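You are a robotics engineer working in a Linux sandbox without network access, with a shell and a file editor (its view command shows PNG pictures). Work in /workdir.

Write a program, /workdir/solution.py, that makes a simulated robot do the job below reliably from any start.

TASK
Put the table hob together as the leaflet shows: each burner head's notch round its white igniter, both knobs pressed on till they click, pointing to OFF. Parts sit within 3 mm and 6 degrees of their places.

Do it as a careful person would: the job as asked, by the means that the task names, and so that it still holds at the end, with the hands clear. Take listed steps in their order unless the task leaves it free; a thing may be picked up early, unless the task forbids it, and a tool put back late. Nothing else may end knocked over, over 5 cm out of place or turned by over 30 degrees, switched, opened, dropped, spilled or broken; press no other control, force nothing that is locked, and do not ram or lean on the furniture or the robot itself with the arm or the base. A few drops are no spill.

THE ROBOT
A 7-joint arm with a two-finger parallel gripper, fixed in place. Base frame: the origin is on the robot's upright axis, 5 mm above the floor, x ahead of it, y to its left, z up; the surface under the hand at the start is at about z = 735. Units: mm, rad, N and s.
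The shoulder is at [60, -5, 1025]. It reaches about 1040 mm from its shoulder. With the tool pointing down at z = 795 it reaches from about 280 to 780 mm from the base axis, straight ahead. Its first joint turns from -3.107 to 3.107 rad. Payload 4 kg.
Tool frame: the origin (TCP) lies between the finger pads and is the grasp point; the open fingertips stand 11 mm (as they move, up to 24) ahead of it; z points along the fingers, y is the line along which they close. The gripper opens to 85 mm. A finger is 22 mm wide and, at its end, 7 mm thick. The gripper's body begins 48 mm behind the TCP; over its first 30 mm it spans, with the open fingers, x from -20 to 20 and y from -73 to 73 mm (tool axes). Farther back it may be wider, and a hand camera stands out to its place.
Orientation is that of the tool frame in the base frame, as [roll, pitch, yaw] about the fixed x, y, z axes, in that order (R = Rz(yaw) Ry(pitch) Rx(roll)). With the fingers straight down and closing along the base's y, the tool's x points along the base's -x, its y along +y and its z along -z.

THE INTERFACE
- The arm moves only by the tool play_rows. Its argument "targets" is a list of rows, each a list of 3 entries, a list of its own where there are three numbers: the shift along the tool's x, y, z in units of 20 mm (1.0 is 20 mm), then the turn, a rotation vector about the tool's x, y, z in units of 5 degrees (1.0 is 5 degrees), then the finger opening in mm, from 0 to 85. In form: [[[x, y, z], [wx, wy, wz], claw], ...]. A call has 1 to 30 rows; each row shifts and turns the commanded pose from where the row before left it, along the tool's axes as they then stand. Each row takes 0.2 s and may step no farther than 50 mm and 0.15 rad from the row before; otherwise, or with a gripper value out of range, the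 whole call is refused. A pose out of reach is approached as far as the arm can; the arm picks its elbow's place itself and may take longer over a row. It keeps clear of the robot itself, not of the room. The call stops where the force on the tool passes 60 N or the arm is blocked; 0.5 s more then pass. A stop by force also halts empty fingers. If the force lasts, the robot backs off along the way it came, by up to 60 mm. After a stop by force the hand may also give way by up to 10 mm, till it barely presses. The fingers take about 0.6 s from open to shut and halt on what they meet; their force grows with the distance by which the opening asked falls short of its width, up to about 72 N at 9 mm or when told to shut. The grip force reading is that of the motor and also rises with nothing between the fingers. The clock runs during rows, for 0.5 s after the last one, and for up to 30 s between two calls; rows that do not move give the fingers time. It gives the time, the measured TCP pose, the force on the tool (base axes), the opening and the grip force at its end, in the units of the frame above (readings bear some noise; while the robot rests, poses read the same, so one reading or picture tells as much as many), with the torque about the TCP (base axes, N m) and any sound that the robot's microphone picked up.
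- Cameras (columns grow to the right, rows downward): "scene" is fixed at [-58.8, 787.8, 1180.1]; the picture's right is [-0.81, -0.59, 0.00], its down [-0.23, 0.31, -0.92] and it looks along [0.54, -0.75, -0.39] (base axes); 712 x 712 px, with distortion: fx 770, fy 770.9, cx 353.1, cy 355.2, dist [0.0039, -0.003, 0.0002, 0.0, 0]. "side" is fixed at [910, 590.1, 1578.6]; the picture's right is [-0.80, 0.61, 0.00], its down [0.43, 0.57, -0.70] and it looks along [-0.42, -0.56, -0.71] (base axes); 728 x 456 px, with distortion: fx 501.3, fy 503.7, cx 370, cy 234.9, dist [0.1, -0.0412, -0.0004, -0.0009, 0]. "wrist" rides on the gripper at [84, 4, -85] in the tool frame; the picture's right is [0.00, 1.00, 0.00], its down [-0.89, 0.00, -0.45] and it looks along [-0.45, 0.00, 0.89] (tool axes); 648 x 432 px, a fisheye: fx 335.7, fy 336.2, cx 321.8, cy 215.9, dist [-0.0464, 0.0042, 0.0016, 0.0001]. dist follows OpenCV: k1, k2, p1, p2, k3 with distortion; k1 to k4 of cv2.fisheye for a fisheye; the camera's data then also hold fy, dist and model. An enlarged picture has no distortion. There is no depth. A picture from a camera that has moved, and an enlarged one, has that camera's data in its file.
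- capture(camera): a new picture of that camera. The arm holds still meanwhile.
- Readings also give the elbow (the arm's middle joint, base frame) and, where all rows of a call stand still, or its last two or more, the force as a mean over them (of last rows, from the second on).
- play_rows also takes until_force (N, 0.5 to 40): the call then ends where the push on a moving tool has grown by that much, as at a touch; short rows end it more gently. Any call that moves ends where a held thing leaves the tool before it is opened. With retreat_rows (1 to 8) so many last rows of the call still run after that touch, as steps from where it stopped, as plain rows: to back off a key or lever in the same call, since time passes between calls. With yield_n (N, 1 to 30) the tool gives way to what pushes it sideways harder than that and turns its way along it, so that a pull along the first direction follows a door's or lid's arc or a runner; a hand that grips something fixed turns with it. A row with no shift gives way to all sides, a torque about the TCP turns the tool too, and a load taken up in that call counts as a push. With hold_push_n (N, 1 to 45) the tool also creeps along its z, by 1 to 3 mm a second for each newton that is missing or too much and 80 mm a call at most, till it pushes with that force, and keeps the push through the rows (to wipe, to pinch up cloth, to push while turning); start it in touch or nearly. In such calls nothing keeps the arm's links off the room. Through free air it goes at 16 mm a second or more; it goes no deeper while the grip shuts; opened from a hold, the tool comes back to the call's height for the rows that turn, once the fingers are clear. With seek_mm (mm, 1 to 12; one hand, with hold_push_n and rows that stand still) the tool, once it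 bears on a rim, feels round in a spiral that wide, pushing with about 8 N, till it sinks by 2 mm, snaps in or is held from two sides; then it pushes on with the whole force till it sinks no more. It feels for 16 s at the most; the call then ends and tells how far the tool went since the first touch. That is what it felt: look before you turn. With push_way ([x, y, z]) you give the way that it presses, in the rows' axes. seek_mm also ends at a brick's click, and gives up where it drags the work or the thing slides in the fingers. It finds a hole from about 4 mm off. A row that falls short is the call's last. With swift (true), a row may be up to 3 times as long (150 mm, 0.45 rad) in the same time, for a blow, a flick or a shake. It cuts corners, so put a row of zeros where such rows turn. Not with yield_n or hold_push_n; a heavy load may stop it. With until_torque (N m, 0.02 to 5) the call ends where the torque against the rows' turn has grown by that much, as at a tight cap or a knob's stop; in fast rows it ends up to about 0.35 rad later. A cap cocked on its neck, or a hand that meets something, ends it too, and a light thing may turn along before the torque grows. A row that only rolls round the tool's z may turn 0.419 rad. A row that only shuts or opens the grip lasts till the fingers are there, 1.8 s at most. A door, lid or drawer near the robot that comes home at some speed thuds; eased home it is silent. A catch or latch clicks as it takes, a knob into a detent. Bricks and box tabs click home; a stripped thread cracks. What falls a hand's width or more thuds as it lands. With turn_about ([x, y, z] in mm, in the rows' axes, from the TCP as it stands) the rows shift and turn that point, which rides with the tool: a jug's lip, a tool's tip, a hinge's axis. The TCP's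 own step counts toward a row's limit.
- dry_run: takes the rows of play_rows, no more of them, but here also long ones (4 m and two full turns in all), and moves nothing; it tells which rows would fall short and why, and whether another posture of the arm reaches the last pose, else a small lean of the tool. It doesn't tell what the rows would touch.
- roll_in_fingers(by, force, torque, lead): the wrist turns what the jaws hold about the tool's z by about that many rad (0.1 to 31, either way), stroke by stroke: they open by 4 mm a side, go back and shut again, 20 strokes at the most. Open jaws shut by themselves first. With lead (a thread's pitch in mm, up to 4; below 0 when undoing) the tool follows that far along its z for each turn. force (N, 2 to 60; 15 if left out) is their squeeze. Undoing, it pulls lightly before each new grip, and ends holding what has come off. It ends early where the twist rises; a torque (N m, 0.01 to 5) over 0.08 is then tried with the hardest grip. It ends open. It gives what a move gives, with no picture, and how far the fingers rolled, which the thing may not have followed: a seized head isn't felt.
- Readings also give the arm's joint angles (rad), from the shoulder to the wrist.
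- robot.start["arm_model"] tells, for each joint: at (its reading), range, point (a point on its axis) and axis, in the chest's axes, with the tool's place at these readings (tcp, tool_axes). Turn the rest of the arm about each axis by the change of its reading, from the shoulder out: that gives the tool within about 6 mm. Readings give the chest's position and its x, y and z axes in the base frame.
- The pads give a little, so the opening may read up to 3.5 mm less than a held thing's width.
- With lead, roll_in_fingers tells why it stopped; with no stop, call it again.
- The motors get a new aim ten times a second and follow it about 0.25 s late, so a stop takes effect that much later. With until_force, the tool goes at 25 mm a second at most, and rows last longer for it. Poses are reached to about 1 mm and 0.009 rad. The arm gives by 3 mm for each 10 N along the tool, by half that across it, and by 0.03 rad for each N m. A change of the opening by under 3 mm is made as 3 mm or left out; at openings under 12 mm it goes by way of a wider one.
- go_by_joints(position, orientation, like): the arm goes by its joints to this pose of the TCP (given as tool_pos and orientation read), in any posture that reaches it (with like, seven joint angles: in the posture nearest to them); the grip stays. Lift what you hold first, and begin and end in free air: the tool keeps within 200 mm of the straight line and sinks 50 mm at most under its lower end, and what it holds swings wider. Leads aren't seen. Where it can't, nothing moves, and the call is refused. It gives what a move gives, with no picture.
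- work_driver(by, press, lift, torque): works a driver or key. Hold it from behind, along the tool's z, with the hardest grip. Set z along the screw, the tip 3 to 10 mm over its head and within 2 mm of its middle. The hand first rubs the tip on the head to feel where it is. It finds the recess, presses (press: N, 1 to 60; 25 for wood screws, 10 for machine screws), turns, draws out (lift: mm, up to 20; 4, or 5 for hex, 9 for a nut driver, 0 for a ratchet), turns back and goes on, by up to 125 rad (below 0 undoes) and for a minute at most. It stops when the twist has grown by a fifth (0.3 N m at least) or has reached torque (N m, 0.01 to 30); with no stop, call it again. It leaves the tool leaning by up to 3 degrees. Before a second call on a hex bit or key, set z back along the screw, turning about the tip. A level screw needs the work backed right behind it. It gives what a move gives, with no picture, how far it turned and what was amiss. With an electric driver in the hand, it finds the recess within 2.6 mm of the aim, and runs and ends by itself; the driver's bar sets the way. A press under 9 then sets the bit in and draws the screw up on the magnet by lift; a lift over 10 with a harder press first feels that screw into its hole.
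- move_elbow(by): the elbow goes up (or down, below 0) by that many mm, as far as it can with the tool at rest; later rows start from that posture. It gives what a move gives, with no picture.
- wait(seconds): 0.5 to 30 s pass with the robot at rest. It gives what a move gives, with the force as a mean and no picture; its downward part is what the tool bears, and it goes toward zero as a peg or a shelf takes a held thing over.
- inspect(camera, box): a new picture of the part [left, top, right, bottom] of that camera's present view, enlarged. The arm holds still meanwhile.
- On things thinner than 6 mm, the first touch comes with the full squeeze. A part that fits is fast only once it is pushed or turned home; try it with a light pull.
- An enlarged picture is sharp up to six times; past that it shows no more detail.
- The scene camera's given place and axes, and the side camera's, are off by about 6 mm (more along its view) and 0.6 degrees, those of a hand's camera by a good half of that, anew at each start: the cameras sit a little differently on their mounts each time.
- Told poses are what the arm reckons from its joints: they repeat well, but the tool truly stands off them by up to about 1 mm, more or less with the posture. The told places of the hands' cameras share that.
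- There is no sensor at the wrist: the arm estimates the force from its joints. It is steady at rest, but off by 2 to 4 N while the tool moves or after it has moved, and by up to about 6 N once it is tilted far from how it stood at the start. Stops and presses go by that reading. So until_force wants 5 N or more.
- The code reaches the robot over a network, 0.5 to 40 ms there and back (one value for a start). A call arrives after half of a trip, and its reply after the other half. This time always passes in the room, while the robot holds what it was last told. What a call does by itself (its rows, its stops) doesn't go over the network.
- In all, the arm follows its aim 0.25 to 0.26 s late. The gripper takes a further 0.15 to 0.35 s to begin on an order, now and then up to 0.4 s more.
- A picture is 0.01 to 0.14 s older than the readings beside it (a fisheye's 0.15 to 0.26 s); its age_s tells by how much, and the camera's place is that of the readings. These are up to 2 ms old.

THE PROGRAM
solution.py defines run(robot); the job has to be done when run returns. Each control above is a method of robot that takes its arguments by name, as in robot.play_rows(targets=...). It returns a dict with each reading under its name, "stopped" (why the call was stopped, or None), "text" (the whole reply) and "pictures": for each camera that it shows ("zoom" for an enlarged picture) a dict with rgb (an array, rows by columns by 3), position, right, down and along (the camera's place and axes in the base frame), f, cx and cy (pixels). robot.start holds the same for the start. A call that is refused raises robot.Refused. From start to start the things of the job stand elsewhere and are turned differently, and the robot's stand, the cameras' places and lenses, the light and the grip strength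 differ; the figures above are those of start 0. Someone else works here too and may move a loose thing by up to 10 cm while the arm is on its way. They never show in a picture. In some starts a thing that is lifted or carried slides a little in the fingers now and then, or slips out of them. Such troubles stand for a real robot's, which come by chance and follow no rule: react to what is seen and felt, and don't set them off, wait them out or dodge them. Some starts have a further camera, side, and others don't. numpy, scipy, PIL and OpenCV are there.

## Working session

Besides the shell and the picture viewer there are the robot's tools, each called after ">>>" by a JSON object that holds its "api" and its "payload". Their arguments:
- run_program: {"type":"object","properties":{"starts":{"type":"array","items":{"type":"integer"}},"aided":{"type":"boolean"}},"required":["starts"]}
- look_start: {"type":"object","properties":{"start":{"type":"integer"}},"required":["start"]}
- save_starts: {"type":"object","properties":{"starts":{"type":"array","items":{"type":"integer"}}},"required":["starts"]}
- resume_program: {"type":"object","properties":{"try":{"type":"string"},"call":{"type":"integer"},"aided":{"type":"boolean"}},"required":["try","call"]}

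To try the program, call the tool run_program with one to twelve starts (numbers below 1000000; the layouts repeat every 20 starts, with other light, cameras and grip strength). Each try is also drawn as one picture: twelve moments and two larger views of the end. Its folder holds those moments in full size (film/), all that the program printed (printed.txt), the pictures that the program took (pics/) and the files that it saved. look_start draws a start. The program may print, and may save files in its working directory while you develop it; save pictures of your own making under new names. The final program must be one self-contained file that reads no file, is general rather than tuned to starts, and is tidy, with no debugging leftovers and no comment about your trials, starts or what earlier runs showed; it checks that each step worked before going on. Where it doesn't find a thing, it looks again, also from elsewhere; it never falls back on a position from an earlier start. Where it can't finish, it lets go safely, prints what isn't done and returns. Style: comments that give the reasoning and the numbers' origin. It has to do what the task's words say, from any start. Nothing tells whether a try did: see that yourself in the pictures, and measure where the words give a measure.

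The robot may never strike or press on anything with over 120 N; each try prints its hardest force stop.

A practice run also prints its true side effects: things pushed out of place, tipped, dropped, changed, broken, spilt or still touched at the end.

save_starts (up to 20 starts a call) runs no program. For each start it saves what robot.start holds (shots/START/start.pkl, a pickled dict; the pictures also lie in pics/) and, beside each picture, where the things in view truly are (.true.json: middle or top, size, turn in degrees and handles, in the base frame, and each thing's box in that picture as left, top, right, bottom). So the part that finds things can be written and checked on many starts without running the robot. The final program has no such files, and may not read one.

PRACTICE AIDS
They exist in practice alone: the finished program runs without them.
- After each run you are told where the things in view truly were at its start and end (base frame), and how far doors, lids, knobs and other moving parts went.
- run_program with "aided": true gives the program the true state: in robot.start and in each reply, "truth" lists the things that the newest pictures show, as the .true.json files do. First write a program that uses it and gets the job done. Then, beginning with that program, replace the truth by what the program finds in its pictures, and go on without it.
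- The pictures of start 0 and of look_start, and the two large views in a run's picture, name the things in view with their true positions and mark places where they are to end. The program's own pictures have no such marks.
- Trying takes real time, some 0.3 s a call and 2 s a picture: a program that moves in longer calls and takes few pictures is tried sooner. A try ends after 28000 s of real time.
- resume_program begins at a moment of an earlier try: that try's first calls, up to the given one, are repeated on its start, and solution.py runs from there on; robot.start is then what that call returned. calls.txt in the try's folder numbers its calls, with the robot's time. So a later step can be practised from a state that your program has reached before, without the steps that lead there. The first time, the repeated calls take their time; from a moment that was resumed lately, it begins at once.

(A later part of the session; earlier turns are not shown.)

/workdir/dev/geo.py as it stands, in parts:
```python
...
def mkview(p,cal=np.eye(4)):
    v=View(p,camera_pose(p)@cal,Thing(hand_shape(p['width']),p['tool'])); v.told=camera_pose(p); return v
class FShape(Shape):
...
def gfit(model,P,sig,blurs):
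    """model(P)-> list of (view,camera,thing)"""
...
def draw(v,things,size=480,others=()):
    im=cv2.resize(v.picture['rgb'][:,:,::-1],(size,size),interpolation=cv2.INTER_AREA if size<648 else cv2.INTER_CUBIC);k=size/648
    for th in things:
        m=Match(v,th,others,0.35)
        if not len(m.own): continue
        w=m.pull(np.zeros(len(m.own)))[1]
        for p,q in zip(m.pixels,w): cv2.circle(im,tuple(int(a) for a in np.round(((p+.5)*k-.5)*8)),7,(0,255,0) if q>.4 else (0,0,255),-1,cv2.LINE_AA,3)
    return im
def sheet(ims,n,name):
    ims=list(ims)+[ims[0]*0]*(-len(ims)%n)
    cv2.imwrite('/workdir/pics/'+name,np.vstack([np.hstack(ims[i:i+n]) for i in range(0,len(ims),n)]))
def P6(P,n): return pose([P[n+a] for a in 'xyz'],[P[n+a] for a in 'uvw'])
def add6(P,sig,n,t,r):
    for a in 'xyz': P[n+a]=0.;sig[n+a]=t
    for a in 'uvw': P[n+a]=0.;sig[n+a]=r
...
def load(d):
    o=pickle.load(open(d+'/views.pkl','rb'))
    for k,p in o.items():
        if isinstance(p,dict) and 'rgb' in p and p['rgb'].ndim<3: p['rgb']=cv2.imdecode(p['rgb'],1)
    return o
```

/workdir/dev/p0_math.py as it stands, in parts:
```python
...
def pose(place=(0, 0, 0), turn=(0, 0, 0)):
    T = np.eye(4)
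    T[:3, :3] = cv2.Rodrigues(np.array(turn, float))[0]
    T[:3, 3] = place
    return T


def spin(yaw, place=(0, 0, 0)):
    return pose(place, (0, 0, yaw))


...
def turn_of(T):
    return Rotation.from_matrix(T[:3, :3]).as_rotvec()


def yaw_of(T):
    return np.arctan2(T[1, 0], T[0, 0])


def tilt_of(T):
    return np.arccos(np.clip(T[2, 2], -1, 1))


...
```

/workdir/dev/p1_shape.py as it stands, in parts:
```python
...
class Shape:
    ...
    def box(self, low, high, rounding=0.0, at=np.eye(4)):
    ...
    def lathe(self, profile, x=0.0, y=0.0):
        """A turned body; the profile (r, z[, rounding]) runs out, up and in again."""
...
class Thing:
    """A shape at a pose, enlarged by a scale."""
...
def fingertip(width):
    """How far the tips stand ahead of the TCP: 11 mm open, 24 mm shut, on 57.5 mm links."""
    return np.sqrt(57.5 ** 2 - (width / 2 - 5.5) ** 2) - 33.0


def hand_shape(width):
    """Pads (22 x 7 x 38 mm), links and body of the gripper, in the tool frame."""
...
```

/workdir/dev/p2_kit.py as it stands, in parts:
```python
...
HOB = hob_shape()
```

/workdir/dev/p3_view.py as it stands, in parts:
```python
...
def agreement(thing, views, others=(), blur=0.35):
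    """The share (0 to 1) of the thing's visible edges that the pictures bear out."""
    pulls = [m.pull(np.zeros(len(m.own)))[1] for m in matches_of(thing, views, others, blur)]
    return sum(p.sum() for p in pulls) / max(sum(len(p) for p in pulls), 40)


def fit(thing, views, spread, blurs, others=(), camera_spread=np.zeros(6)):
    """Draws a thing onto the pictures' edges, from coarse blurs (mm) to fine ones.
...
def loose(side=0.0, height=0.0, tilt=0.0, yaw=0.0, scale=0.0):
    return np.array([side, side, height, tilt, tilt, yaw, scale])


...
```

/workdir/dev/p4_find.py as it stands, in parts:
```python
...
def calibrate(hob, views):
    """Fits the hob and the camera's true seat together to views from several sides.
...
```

View /workdir/start0/pics/000_scene.png

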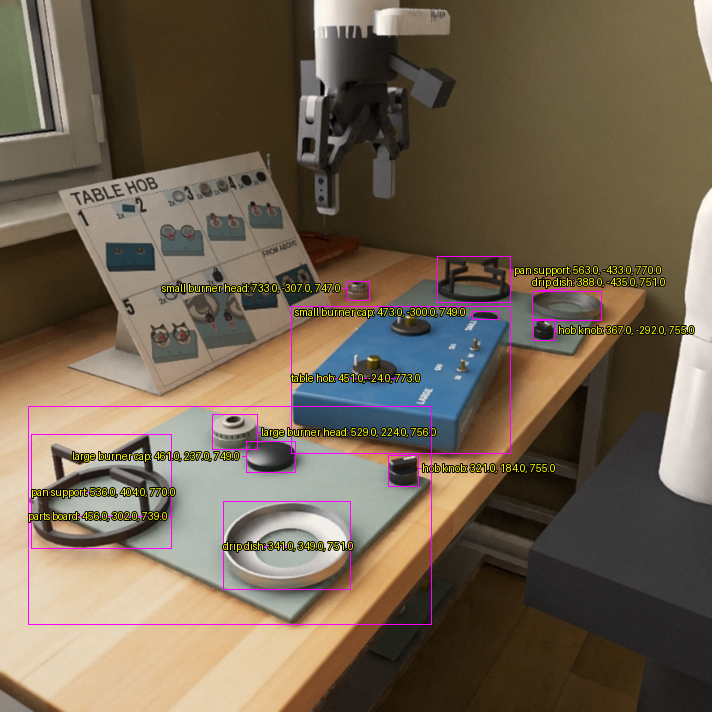

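View /workdir/start0/pics/000_side.png

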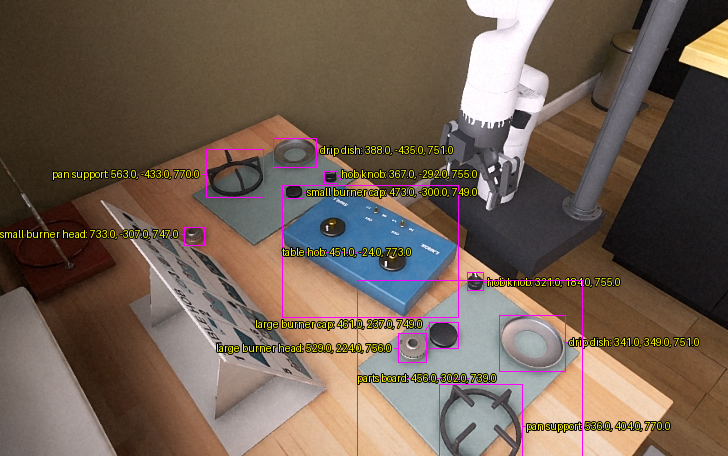

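```bash
cd /workdir/dev; cat collect.py; cat g2.py; cat g3.py; cat ../runs/008_start36/printed.txt | head -60; python3 - <<'E'
import pickle
s=pickle.load(open('/workdir/shots/16/start.pkl','rb'))
print(s.keys())
import json,glob
for f in glob.glob('/workdir/shots/16/pics/*scene.true.json'): print(open(f).read()[:5000])
E
```

```text
#<<<
def run(robot):
    import pickle
    np.set_printoptions(suppress=True,precision=2,linewidth=200)
    a=Arm(robot); out={}; TR={}
    def addtruth(T):
        for t in T: TR[(t['name'],tuple(t['centre']))]=t
    addtruth(robot.start['truth'])
    for nm in ('inspect','capture'):
        def mk(f):
            def g(**k):
                r=f(**k); addtruth(r['truth']); return r
            return g
        setattr(robot,nm,mk(getattr(robot,nm)))
    hob=[t for t in TR.values() if t['name']=='table hob'][0]; s=hob['size'][0]/360; z0=hob['foot_top_z'][0]
    H=spin(np.radians(hob['yaw']),[*hob['centre'][:2],z0+58*s])@pose((0,18*s,0))
    log=[]
    def go(G):
        if a.T[2,3]<G[2,3]-30: a.move(raised(a.T,G[2,3]-a.T[2,3]))
        a.move(G)
        if a.off(G)>4: a.move(G)
        q=a.angles.copy()
        if abs(a.angles[2]*np.sin(a.angles[1]))>0.2: a.note(robot.move_elbow(by=300)); a.move(G)
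        log.append(f'{a.off(G):.1f} {a.strain(G):.1f} {a.posture(G)} {q} {a.angles}')
    def snap(name,P=None,rad=None):
        v=a.look(P,rad); p=dict(v.picture); p.update(tool=a.T.copy(),width=a.width,q=a.angles); p['rgb']=cv2.imencode('.png',p['rgb'])[1]; out[name]=p
    c=apply(H,(0,-40*s,0)); az=a.bearing(c)
    G=a.viewpoint(c,400,az,0.2); a.swing(G); go(G); snap('top'); snap('hob0',c,200)
    for k,(dy,pitch,d) in enumerate([(0,0.25,190),(1.7,-0.3,260),(0,-0.2,220),(-1.7,-0.3,260)]):
        go(a.viewpoint(c,d,az+dy,pitch)); snap(f'hob{k+1}',c,140)
    def best(P,d,lean):
        az=a.bearing(P); C=[a.viewpoint(P,d,az+y,p) for y in np.arange(-1.8,1.9,.6) for p in np.arange(-.3,.9,.1)]
        return min(C,key=lambda G:a.strain(G)+20*norm((G[:3,:3]@SIGHT)[:2]-lean)**2)
    P=apply(H,(0,290,90)); go(best(P,400,H[:2,1]*0.65)); snap('leaf')
    for sg in (-1,1):
        for k,y in enumerate((-110,60)):
            P=apply(H,(sg*360,y,-58*s)); go(best(P,400,np.zeros(2))); snap(f'sur{sg}_{k}',P,230)
    ps=[t for t in TR.values() if t['name'] not in('table hob','parts board','table hob leaflet')]
    ps.sort(key=lambda t:-apply(inv(H),t['centre'])[0])
    for i,t in enumerate(ps):
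        P=np.array(t['centre']); r=t['size'][0]/2
        G=best(P,260,np.zeros(2)); go(G); snap(f'part{i}a',P,r+22); out[f'part{i}a']['t']=t
    out['truth']=list(TR.values()); out['log']=log
    pickle.dump(out,open('views.pkl','wb'))
from geo import *
o=pickle.load(open('../runs/004_start16/views.pkl','rb'))
x=pickle.load(open('/tmp/x.pkl','rb'))
names=[n+str(k) for k in range(5) for n in('hob','lb','sb','sp') if n+str(k) in o]
V={n:mkview(o[n]) for n in names}
P=dict(bx=87.5,br=29.5,bh=5.,bc=2.,sr=8.5,sh=24.,sc=1.7,i1=25.,i2=19.3,ir=2.4,ih=23.,px=39.5,py=-110.5,wr=8.,wh=3.,pr=3.,ph=18.,pc=1.,X=180.,y0=-133.,y1=87.,rho=3.)
sig={k:1. for k in P}; sig['X']=0; sig['y0']=sig['y1']=5
add6(P,sig,'h',5,0.01);add6(P,sig,'c',3,0.006)
for k in range(5): add6(P,sig,f'v{k}',0.15,0.0003)
for a,b in zip('xyzuvw',x): P['c'+a]=b
P=pickle.load(open('/tmp/P16.pkl','rb'));P.update(bx=88,br=31,bh=8,bc=2,sr=9,sh=23,sc=2,ih=23,y0=-135,y1=85);sig['y0']=sig['y1']=2;sig['X']=2;sig['bx']=0;P['s']=386/360*87.88/88;sig['s']=.01
def model(P):
    g=type('G',(),P); sh=FShape(2.)
    for sg,ig in((-1,g.i1),(1,g.i2)):
        sh.lathe([(0,0),(g.br,0),(g.br,g.bh-g.bc),(g.br-g.bc,g.bh),(0,g.bh)],sg*g.bx,0)
        sh.lathe([(0,g.bh),(g.sr,g.bh),(g.sr,g.sh-g.sc),(g.sr-g.sc,g.sh),(0,g.sh)],sg*g.bx,0)
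        sh.lathe([(0,g.bh),(g.ir,g.bh),(g.ir,g.ih,0.8),(0,g.ih)],sg*g.bx,ig)
        sh.lathe([(0,0),(g.wr,0),(g.wr,g.wh,0.6),(0,g.wh)],sg*g.px,g.py)
        sh.lathe([(0,g.wh),(g.pr,g.wh),(g.pr,g.ph-g.pc),(g.pr-g.pc,g.ph),(0,g.ph)],sg*g.px,g.py)
    sh.step=8; sh.box((-g.X,g.y0,-48),(g.X,g.y1,0),g.rho)
    th=Thing(sh,spin(np.radians(-90.6),[456+18.5,-58,742+57*386/360])@P6(P,'h'),g.s)
    return [(V[n],V[n].told@P6(P,'c')@P6(P,'v'+n[-1]),th) for n in names]
P,L=gfit(model,P,sig,[.7,.7,.5,.5,.35,.25,.2])
print({k:round(float(v)*(1000 if k[-1] in 'uvws' else 1),2) for k,v in P.items()}); print(L[0][2].T)
sheet([draw(V[n],[L[0][2]],500) for n in ['hob0','hob2','hob3','lb3','sb1','sp1']],3,'o.jpg')
pickle.dump(P,open('/tmp/P16b.pkl','wb'))
from geo import *
import sys
o=pickle.load(open('../runs/004_start16/views.pkl','rb'))
Q=pickle.load(open('/tmp/P16b.pkl','rb'));cal=P6(Q,'c');s=Q['s']
def dish(g):
    sh=FShape(3.); sh.lathe([(g.h,0),(g.R,0),(g.R,g.H),(g.r,g.H),(g.r,g.f1),(g.h,g.f0),(g.h,0),(g.h+1,0)]); return sh
def head(g):
    sh=FShape(1.5); sh.lathe([(g.b,0),(g.R,0),(g.R,g.h1),(g.r,g.h1),(g.r,g.h2),(g.B,g.h2),(g.B,g.H-g.c),(g.B-g.c,g.H),(g.b,g.H),(g.b,0)])
    sh.outline([(-g.nw,g.r-.5,g.h2),(-g.nw,g.nd,g.h2),(g.nw,g.nd,g.h2),(g.nw,g.r-.5,g.h2)]); return sh
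def cap(g):
    sh=FShape(2.); sh.lathe([(0,0),(g.R,0),(g.R,g.h),(g.R-3,g.h+1.5),(0,11.5)]); sh.edges=sh.edges[sh.edges[:,2]<g.h+1]; return sh
def sup(g):
    sh=FShape(3.); sh.lathe([(g.r,0),(g.R,0),(g.R,g.h),(g.r,g.h),(g.r,0),(g.R,0)])
    for k in range(4):
        A=spin(np.pi/4+k*np.pi/2); sh.box((g.a0,-g.aw,g.az),(g.a1,g.aw,g.H),g.rho,A); sh.box((g.p0,-g.pw,g.h),(g.p1,g.pw,g.az),g.rho,A)
    return sh
def knob(g):
    sh=FShape(1.5); sh.lathe([(0,0),(g.R,0),(g.R,g.h,0.6),(0,g.h)]); sh.box((-g.w,g.y0,g.h-3),(g.w,g.y1,g.H),g.rho)
    sh.outline([(-g.mw,g.m0,g.H),(g.mw,g.m0,g.H),(g.mw,g.m1,g.H),(-g.mw,g.m1,g.H),(-g.mw,g.m0,g.H)]); return sh
S={'drip dish':(dish,dict(R=62,r=59.5,H=14,h=32,f0=1.5,f1=3),[416,374.6,750.7],0,[]),
'large burner head':(head,dict(R=28.5,r=27.5,h1=13,h2=19.5,B=14,b=9.6,H=26,c=1.5,nw=4.75,nd=21.5),[612.4,248.7,750.7],-50,[]),
'small burner head':(head,dict(R=22.5,r=21.5,h1=13,h2=19.5,B=14,b=9.6,H=26,c=1.5,nw=4.75,nd=15.5),[597.5,-282.8,750.7],97,[]),
'pan support':(sup,dict(R=71,r=64,h=10,a0=24.4,a1=71.3,aw=3.6,az=48,H=57,p0=64,p1=71.4,pw=3.6,rho=1.2),[596,398,746.5],4,[]),
'hob knob':(knob,dict(R=17,h=14,w=6,y0=-16.5,y1=16.5,H=25.6,rho=3,mw=1.6,m0=1,m1=14),[322.7,237.2,750.7],-77,[])}
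ims=[]
for n,(f,P,p,yaw,fix) in S.items():
    if len(sys.argv)>1 and not any(a in n for a in sys.argv[1:]): continue
    V=[mkview(o[n+str(k)],cal) for k in range(3)]
    sig={k:1. for k in P if k not in fix}; add6(P,sig,'_',2,0.05 if 'pan' in n else 0.002); sig['_w']=0.05
    for k in range(3): add6(P,sig,f'_{k}',0.03,0.0001)
    def model(P):
        th=Thing(f(type('G',(),P)),spin(np.radians(yaw),p)@P6(P,'_'),s); return [(v,v.told@cal@P6(P,f'_{k}'),th) for k,v in enumerate(V)]
    P,L=gfit(model,P,{k:v for k,v in sig.items() if k[0]=='_'},[3,2,1.5,1] if 'pan' in n else [.5])
    P,L=gfit(model,P,sig,[.5,.5,.35,.25,.2])
    print(n,{k:round(float(v),2) for k,v in P.items() if k[0]!='_'},L[0][2].place,np.degrees([yaw_of(L[0][2].T),tilt_of(L[0][2].T)]),agreement(L[0][2],V))
    ims+=[draw(v,[L[0][2]],480) for v in V[1:] if 'knob' not in n]
sheet(ims[1::2] if len(ims)>8 else ims,4,'o.jpg')
0 [-0.2 -0.5 -0.5 -1.1  3.2  1.1] 9.0
   pic [-0.1 -1.  -0.5 -2.6  3.9  1.1]
   read [-0.2 -0.4 -0.3 -1.4  1.2  1.1]
   pic [-0.2 -0.9 -0.3 -2.7  3.4  1.2]
   read [-0.2 -0.4 -0.4 -1.4  1.2  1.1]
   pic [-0.1 -0.9 -0.3 -2.7  3.5  1.2]
   read [-0.2 -0.4 -0.4 -1.4  1.2  1.1]
1 [ 0.6  0.9  0.1  4.4 -0.7  0.6] 14.1
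   pic [0.6 0.6 0.2 2.7 0.6 1.5]
   read [ 0.7  0.9  0.2  4.2 -1.7  0.6]
   pic [0.7 0.5 0.2 2.3 0.3 1.9]
   read [ 0.7  0.9  0.1  4.2 -1.7  0.6]
   pic [0.7 0.5 0.2 2.3 0.4 1.9]
   read [ 0.7  0.9  0.2  4.2 -1.7  0.6]
2 [ 0.4  0.7 -0.3 -2.   0.6 -1.8] 21.5
   pic [ 0.6  0.3  0.1 -4.5  1.  -0.8]
   read [ 0.3  0.4 -0.3 -2.   0.6 -3.8]
   pic [ 0.5 -0.   0.1 -4.2  0.8 -2.4]
   read [ 0.3  0.4 -0.4 -2.   0.6 -3.8]
   pic [ 0.5 -0.   0.1 -4.2  0.9 -2.4]
   read [ 0.3  0.4 -0.3 -2.   0.6 -3.8]
3 [-0.  -0.1  0.4  3.6  0.5  2.7] 28.2
   pic [-0.3 -0.5  0.5  3.5  0.7  2.5]
   read [-0.5 -0.6  0.3  3.6  0.5  2.7]
   pic [-0.6 -1.1  0.5  3.3  1.   4. ]
   read [-0.5 -0.6  0.3  3.6  0.5  2.7]
   pic [-0.6 -1.1  0.5  3.3  1.1  4. ]
   read [-0.5 -0.6  0.3  3.6  0.5  2.7]
4 [ 0.1  0.7  0.5 -9.6 -0.8  2.4] 34.8
   pic [-0.3  1.   0.4 -9.3 -1.8  2.9]
   read [ 0.1  0.7  0.4 -9.6 -0.8  4.4]
   pic [-0.2  1.   0.2 -9.2 -1.3  4.2]
   read [ 0.1  0.6  0.4 -9.6 -0.8  4.4]
   pic [-0.2  1.   0.3 -9.3 -1.5  4.1]
   read [ 0.1  0.6  0.4 -9.6 -0.8  4.4]
85 85.1 0.0
50 49.9 0.0
20 20.0 0.0
0 0.0 29.2
dict_keys(['stopped', 'text', 'time_s', 'tool_pos', 'orientation', 'ft_force', 'wrist_torque', 'width', 'finger_force', 'joint angles', 'elbow', 'chest position', 'chest axes', 'pictures', 'arm_model'])
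{"time_s": 0.0, "things": [{"name": "table hob", "centre": [456.0, -58.0, 786.0], "size": [386.0, 257.0, 87.0], "yaw": -91.0, "tilt": 0, "foot_top_z": [742.0, 829.0], "box": [255, 330, 470, 481]}, {"name": "drip dish", "centre": [417.0, 375.0, 759.0], "size": [130.0, 130.0, 16.0], "yaw": 78.0, "tilt": 0, "foot_top_z": [751.0, 767.0], "box": [96, 416, 170, 487]}, {"name": "large burner head", "centre": [613.0, 249.0, 765.0], "size": [58.0, 58.0, 28.0], "yaw": -50.0, "tilt": 0, "foot_top_z": [751.0, 779.0], "box": [178, 330, 197, 348]}, {"name": "large burner cap", "centre": [461.0, 224.0, 757.0], "size": [62.0, 62.0, 12.0], "yaw": 85.0, "tilt": 0, "foot_top_z": [751.0, 763.0], "box": [196, 403, 230, 436]}, {"name": "pan support", "centre": [598.0, 400.0, 778.0], "size": [150.0, 150.0, 61.0], "yaw": 4.0, "tilt": 4, "foot_top_z": [740.0, 817.0], "box": [78, 321, 159, 401]}, {"name": "drip dish", "centre": [337.0, -459.0, 759.0], "size": [130.0, 130.0, 16.0], "yaw": -57.0, "tilt": 0, "foot_top_z": [751.0, 767.0], "box": [543, 404, 617, 476]}, {"name": "small burner head", "centre": [598.0, -283.0, 765.0], "size": [46.0, 46.0, 28.0], "yaw": 97.0, "tilt": 0, "foot_top_z": [751.0, 779.0], "box": [452, 308, 477, 334]}, {"name": "small burner cap", "centre": [457.0, -305.0, 757.0], "size": [49.0, 49.0, 12.0], "yaw": -35.0, "tilt": 0, "foot_top_z": [751.0, 763.0], "box": [475, 376, 501, 402]}, {"name": "pan support", "centre": [567.0, -432.0, 781.0], "size": [150.0, 150.0, 61.0], "yaw": 14.0, "tilt": 0, "foot_top_z": [751.0, 812.0], "box": [502, 283, 587, 365]}, {"name": "hob knob", "centre": [323.0, 238.0, 764.0], "size": [34.0, 35.0, 27.0], "yaw": -77.0, "tilt": 0, "foot_top_z": [751.0, 778.0], "box": [200, 480, 221, 502]}, {"name": "hob knob", "centre": [402.0, -302.0, 764.0],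 "size": [34.0, 35.0, 27.0], "yaw": 11.0, "tilt": 0, "foot_top_z": [751.0, 778.0], "box": [480, 406, 502, 427]}, {"name": "parts board", "centre": [460.0, 285.0, 746.0], "size": [244.0, 318.0, 8.0], "yaw": -92.0, "tilt": 0, "foot_top_z": [742.0, 751.0], "box": [117, 344, 250, 514]}]}
```

```bash
cd /workdir/dev; cat > t3.py <<'E'
from geo import *
from p4_find import *
o=load('../runs/008_start36')
for j in range(3):
    V=[mkview(o[f'hob{k}_{j}']) for k in range(5)]
    h=Thing(HOB,spin(np.radians(-91),[456+19,-58,742+62]),386/360)
    h=calibrate(h,V); cal=inv(V[0].told)@V[0].camera
    print(h.place,h.scale*360,np.degrees([yaw_of(h.T),tilt_of(h.T)]),cal[:3,3],turn_of(cal)*1000,np.array([agreement(h,[v]) for v in V]))
    for v in V:
        g=fit(h,[v],loose(1,0,0,0.003),(.7,.5,.3)); print('    ',g.place-h.place)
ims=[draw(v,[h],648) for v in V[1:3]]
for w in (85,50,20,0):
    v=mkview(o[f'f{w}'],cal); H=v.hand; v.hand=Thing(hand_shape(0),pose((0,0,5000)))
    ims.append(draw(v,[H],648))
sheet(ims,3,'o.jpg')
E
python3 t3.py
```

```text
[475.79 -58.9  804.4 ] 384.1839834105011 [-91.4    0.15] [ 1.06  0.08 -0.76] [-3.71  2.49  6.03] [0.63 0.52 0.6  0.46 0.63]
     [ 0.01 -0.09  0.  ]
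     [-0.03 -0.47  0.  ]
     [ 0.05  0.06 -0.  ]
     [ 0.17  0.57 -0.  ]
     [0.03 0.01 0.  ]
[475.62 -58.67 804.71] 383.2271234187679 [-90.9    0.16] [ 0.12 -0.   -0.41] [-4.2   6.75 -1.69] [0.63 0.61 0.59 0.62 0.61]
     [-0.05 -0.09  0.  ]
     [ 0.04 -0.17  0.  ]
     [-0.09  0.14 -0.  ]
     [-0.06  0.03 -0.  ]
     [0.16 0.02 0.  ]
[475.64 -58.65 804.81] 383.3249227241461 [-90.88   0.16] [ 0.1  -0.01 -0.55] [-4.4   6.89 -2.06] [0.64 0.61 0.6  0.62 0.6 ]
     [-0.03 -0.09  0.  ]
     [ 0.02 -0.18  0.  ]
     [-0.1   0.13 -0.  ]
     [-0.05  0.04 -0.  ]
     [0.17 0.02 0.  ]
```

View /workdir/pics/o.jpg

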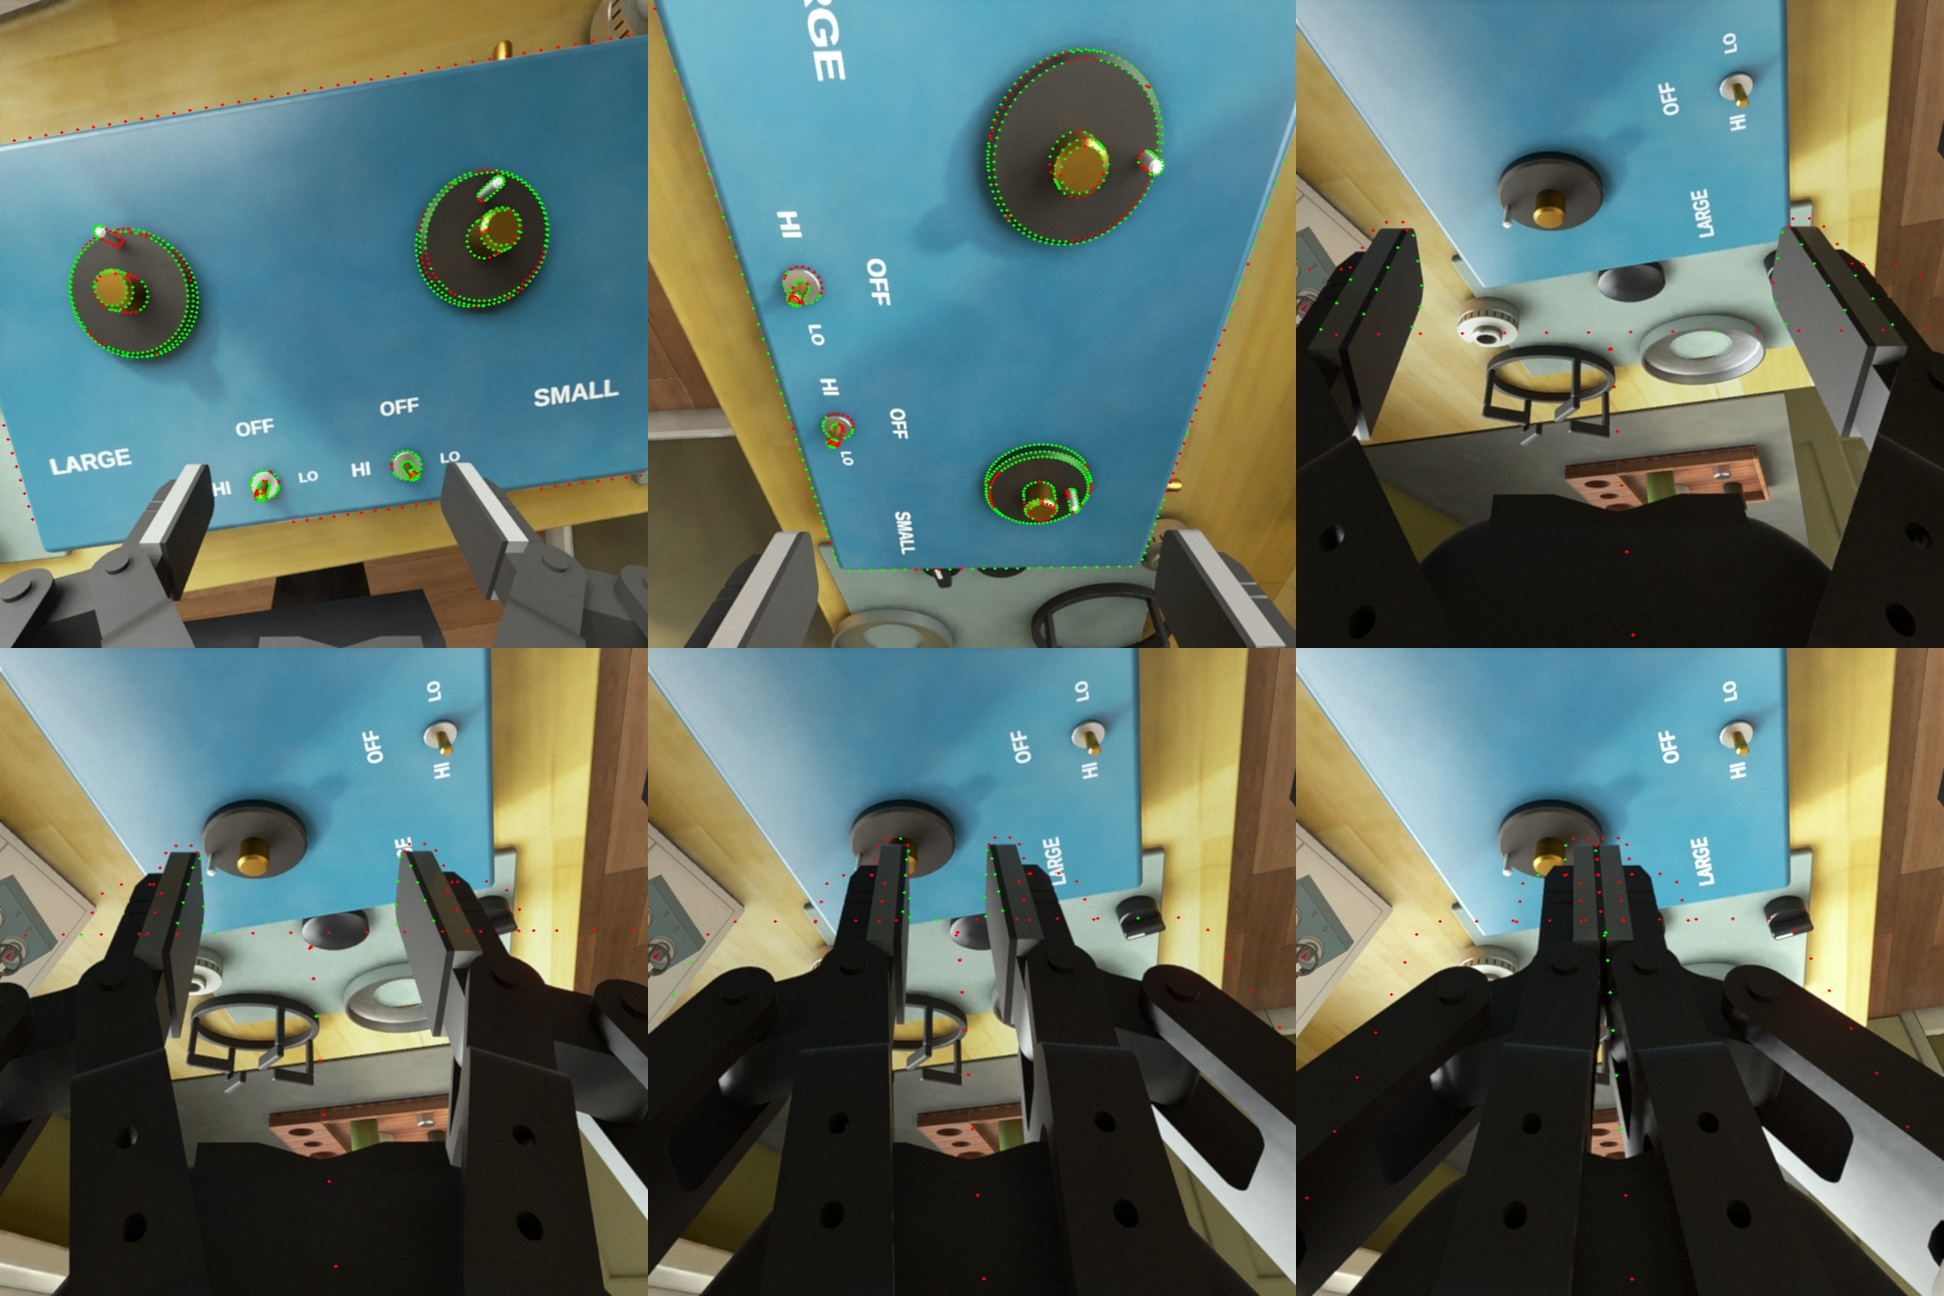

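```bash
cd /workdir/dev; cat > g4.py <<'E'
from geo import *
from p4_find import *
import sys
def go(V,T0,s0,body=True,extra=[]):
    P=dict(bx=88,br=31,bh=8,bc=2,sr=9,sh=23,sc=1.8,i1=25.2,i2=19.2,ir=2.45,ih=22.,px=40,py=-111,wr=7.9,wh=3.,pr=3.,ph=16.,pc=1.,X=179.,y0=-136.5,y1=80.5,rho=4.)
    sig={k:.5 for k in P}; sig['bx']=0
    for k in('X','y0','y1','rho'): sig[k]=2
    add6(P,sig,'h',5,0.01);add6(P,sig,'c',3,0.006);P['s']=s0;sig['s']=.01
    def model(P):
        g=type('G',(),P); sh=FShape(2.)
        for sg,ig in((-1,g.i1),(1,g.i2)):
            sh.lathe([(0,0),(g.br,0),(g.br,g.bh-g.bc),(g.br-g.bc,g.bh),(0,g.bh)],sg*g.bx,0)
            sh.lathe([(0,g.bh),(g.sr,g.bh),(g.sr,g.sh-g.sc),(g.sr-g.sc,g.sh),(0,g.sh)],sg*g.bx,0)
            sh.lathe([(0,g.bh),(g.ir,g.bh),(g.ir,g.ih,0.8),(0,g.ih)],sg*g.bx,ig)
            sh.lathe([(0,0),(g.wr,0),(g.wr,g.wh,0.6),(0,g.wh)],sg*g.px,g.py)
            sh.lathe([(0,g.wh),(g.pr,g.wh),(g.pr,g.ph-g.pc),(g.pr-g.pc,g.ph),(0,g.ph)],sg*g.px,g.py)
        sh.step=8
        if body: sh.box((-g.X,g.y0,-48),(g.X,g.y1,0),g.rho)
        th=Thing(sh,T0@P6(P,'h'),g.s)
        return [(v,v.base@P6(P,'c'),th) for v in V]
    for v in V: v.base=v.camera.copy()
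    P,L=gfit(model,P,sig,[1,.7,.7,.5,.5,.35,.25,.2])
    print({k:round(float(v),2) for k,v in P.items() if k[0] not in 'hc'}); cal=inv(V[0].told)@V[0].camera; print('   ',L[0][2].place,P['s']*360,cal[:3,3],turn_of(cal)*1000)
    return L
o=load('../runs/008_start36')
V=[mkview(o[f'hob{k}_2']) for k in range(5)]
h=Thing(HOB,spin(np.radians(-91),[456+19,-58,742+62]),386/360)
g=calibrate(h,V); go(V,g.T,g.scale); go(V,g.T,g.scale,False)
o=load('../runs/004_start16')
V=[mkview(o[n+str(k)]) for k in range(5) for n in('hob','lb','sb','sp') if n+str(k) in o]
g=calibrate(h,V); print(g.scale*360); go(V,g.T,g.scale)
V=[mkview(o['hob'+str(k)]) for k in range(5)]
g=calibrate(h,V); print(g.scale*360); go(V,g.T,g.scale)
E
python3 g4.py
```

```text
{'bx': 88.0, 'br': 30.98, 'bh': 7.65, 'bc': 2.02, 'sr': 8.96, 'sh': 22.67, 'sc': 1.79, 'i1': 25.31, 'i2': 19.3, 'ir': 2.43, 'ih': 21.5, 'px': 40.01, 'py': -110.92, 'wr': 7.6, 'wh': 2.96, 'pr': 2.83, 'ph': 15.14, 'pc': 0.72, 'X': 178.71, 'y0': -137.01, 'y1': 81.87, 'rho': 5.18, 's': 1.07}
    [475.75 -58.64 805.34] 385.0571383096652 [ 0.15  0.27 -1.46] [-3.94  6.71 -2.33]
{'bx': 88.0, 'br': 30.98, 'bh': 7.64, 'bc': 2.01, 'sr': 8.96, 'sh': 22.63, 'sc': 1.79, 'i1': 25.29, 'i2': 19.3, 'ir': 2.43, 'ih': 21.51, 'px': 40.01, 'py': -110.9, 'wr': 7.57, 'wh': 2.82, 'pr': 2.84, 'ph': 14.99, 'pc': 0.76, 'X': 179.0, 'y0': -136.5, 'y1': 80.5, 'rho': 4.0, 's': 1.07}
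    [475.74 -58.65 805.36] 385.1987227437139 [ 0.17  0.28 -1.56] [-4.01  6.59 -2.08]
382.37662429723764
{'bx': 88.0, 'br': 30.95, 'bh': 7.97, 'bc': 2.01, 'sr': 8.97, 'sh': 23.0, 'sc': 1.83, 'i1': 25.23, 'i2': 19.26, 'ir': 2.41, 'ih': 21.65, 'px': 40.01, 'py': -110.94, 'wr': 7.83, 'wh': 3.07, 'pr': 2.94, 'ph': 16.0, 'pc': 0.98, 'X': 179.33, 'y0': -138.27, 'y1': 82.22, 'rho': 3.74, 's': 1.05}
    [474.57 -58.15 804.43] 379.0305463176929 [-0.78 -4.48  5.2 ] [ 2.72 -2.3  -6.61]
384.32174108440296
{'bx': 88.0, 'br': 30.97, 'bh': 7.77, 'bc': 1.86, 'sr': 8.93, 'sh': 22.58, 'sc': 1.71, 'i1': 25.49, 'i2': 19.56, 'ir': 2.33, 'ih': 21.85, 'px': 39.99, 'py': -110.95, 'wr': 7.64, 'wh': 2.98, 'pr': 2.85, 'ph': 15.55, 'pc': 0.88, 'X': 179.84, 'y0': -138.28, 'y1': 82.24, 'rho': 6.97, 's': 1.07}
    [474.77 -58.22 804.66] 384.6049456362997 [-0.52 -4.05  0.78] [ 0.92 -3.73 -4.29]
```

```bash
cd /workdir/dev; cat > g5.py <<'E'
from geo import *
from p4_find import *
import copy
o=load('../runs/008_start36')
V=[mkview(o[f'hob{k}_2']) for k in range(5)]
h=Thing(HOB,spin(np.radians(-91),[456+19,-58,742+62]),386/360)
g=calibrate(h,V)
F=copy.deepcopy(HOB); F.edges=F.edges[F.edges[:,2]>=0]
g=fit(Thing(F,g.T,g.scale),V,loose(5, 10, 0.003, 0.02, 0.03),(.7,.5,.3,.3),camera_spread=np.repeat([3.5, 0.006], 3))
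cal=inv(V[0].told)@V[0].camera; print(g.place,g.scale*360,cal[:3,3],turn_of(cal)*1000)
ims=[]
for w in (85,50,20,0):
    p=o[f'f{w}']; v=mkview(p,cal); v.hand=Thing(hand_shape(0),pose((0,0,5000))); c=v.camera.copy()
    print((inv(p['tool'])@v.told)[:3,3],turn_of(inv(p['tool'])@v.told)*1000)
    P=dict(x=11.,x2=-11.,a=w/2,t=7.,tip=fingertip(w)-1.5,top=fingertip(w)-39.5,y=0.); sig=dict(x=1,x2=1,a=1,t=1,tip=2,top=2,y=1)
    def model(P):
        sh=FShape(1.)
        sh.box((P['x2'],P['a'],P['top']),(P['x'],P['a']+P['t'],P['tip']))
        sh.box((P['x2'],-P['a']-P['t'],P['top']),(P['x'],-P['a'],P['tip']))
        return [(v,c,Thing(sh,p['tool']@pose((0,P['y'],0))))]
    if w<85: sig['x']=sig['x2']=0; P['x'],P['x2']=X
    else: sig['a']=0
    P,L=gfit(model,P,sig,[1,.7,.5,.5,.35,.25,.2]); X=P['x'],P['x2']
    print(w,round(fingertip(w),2),{k:round(float(a),2) for k,a in P.items()})
    v.picture=dict(v.picture,rgb=(np.sqrt(p['rgb']/255.)*255).astype(np.uint8))
    ims.append(draw(v,[L[0][2]],1296)[330:950])
sheet(ims[:2],1,'o.jpg')
E
python3 g5.py
```

```text
[475.81 -58.65 805.  ] 385.1821263346525 [ 0.18  0.31 -1.58] [-3.83  6.57 -2.25]
[ 77.27  -4.45 -87.01] [-314.3  -323.6  1559.38]
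85 11.01 {'x': 10.9, 'x2': -11.05, 'a': 42.5, 't': 6.49, 'tip': 11.0, 'top': -26.26, 'y': 0.09}
[ 77.27  -4.45 -87.01] [-314.3  -323.6  1559.38]
50 21.09 {'x': 10.9, 'x2': -11.05, 'a': 25.09, 't': 6.51, 'tip': 20.87, 'top': -16.22, 'y': 0.12}
[ 77.28  -4.26 -87.02] [-313.62 -324.42 1561.14]
20 24.32 {'x': 10.9, 'x2': -11.05, 'a': 10.12, 't': 6.55, 'tip': 20.61, 'top': -13.07, 'y': 0.13}
[ 77.28  -4.26 -87.02] [-313.56 -324.47 1561.16]
0 24.24 {'x': 10.9, 'x2': -11.05, 'a': 0.71, 't': 4.93, 'tip': 19.95, 'top': -13.41, 'y': 0.09}
```

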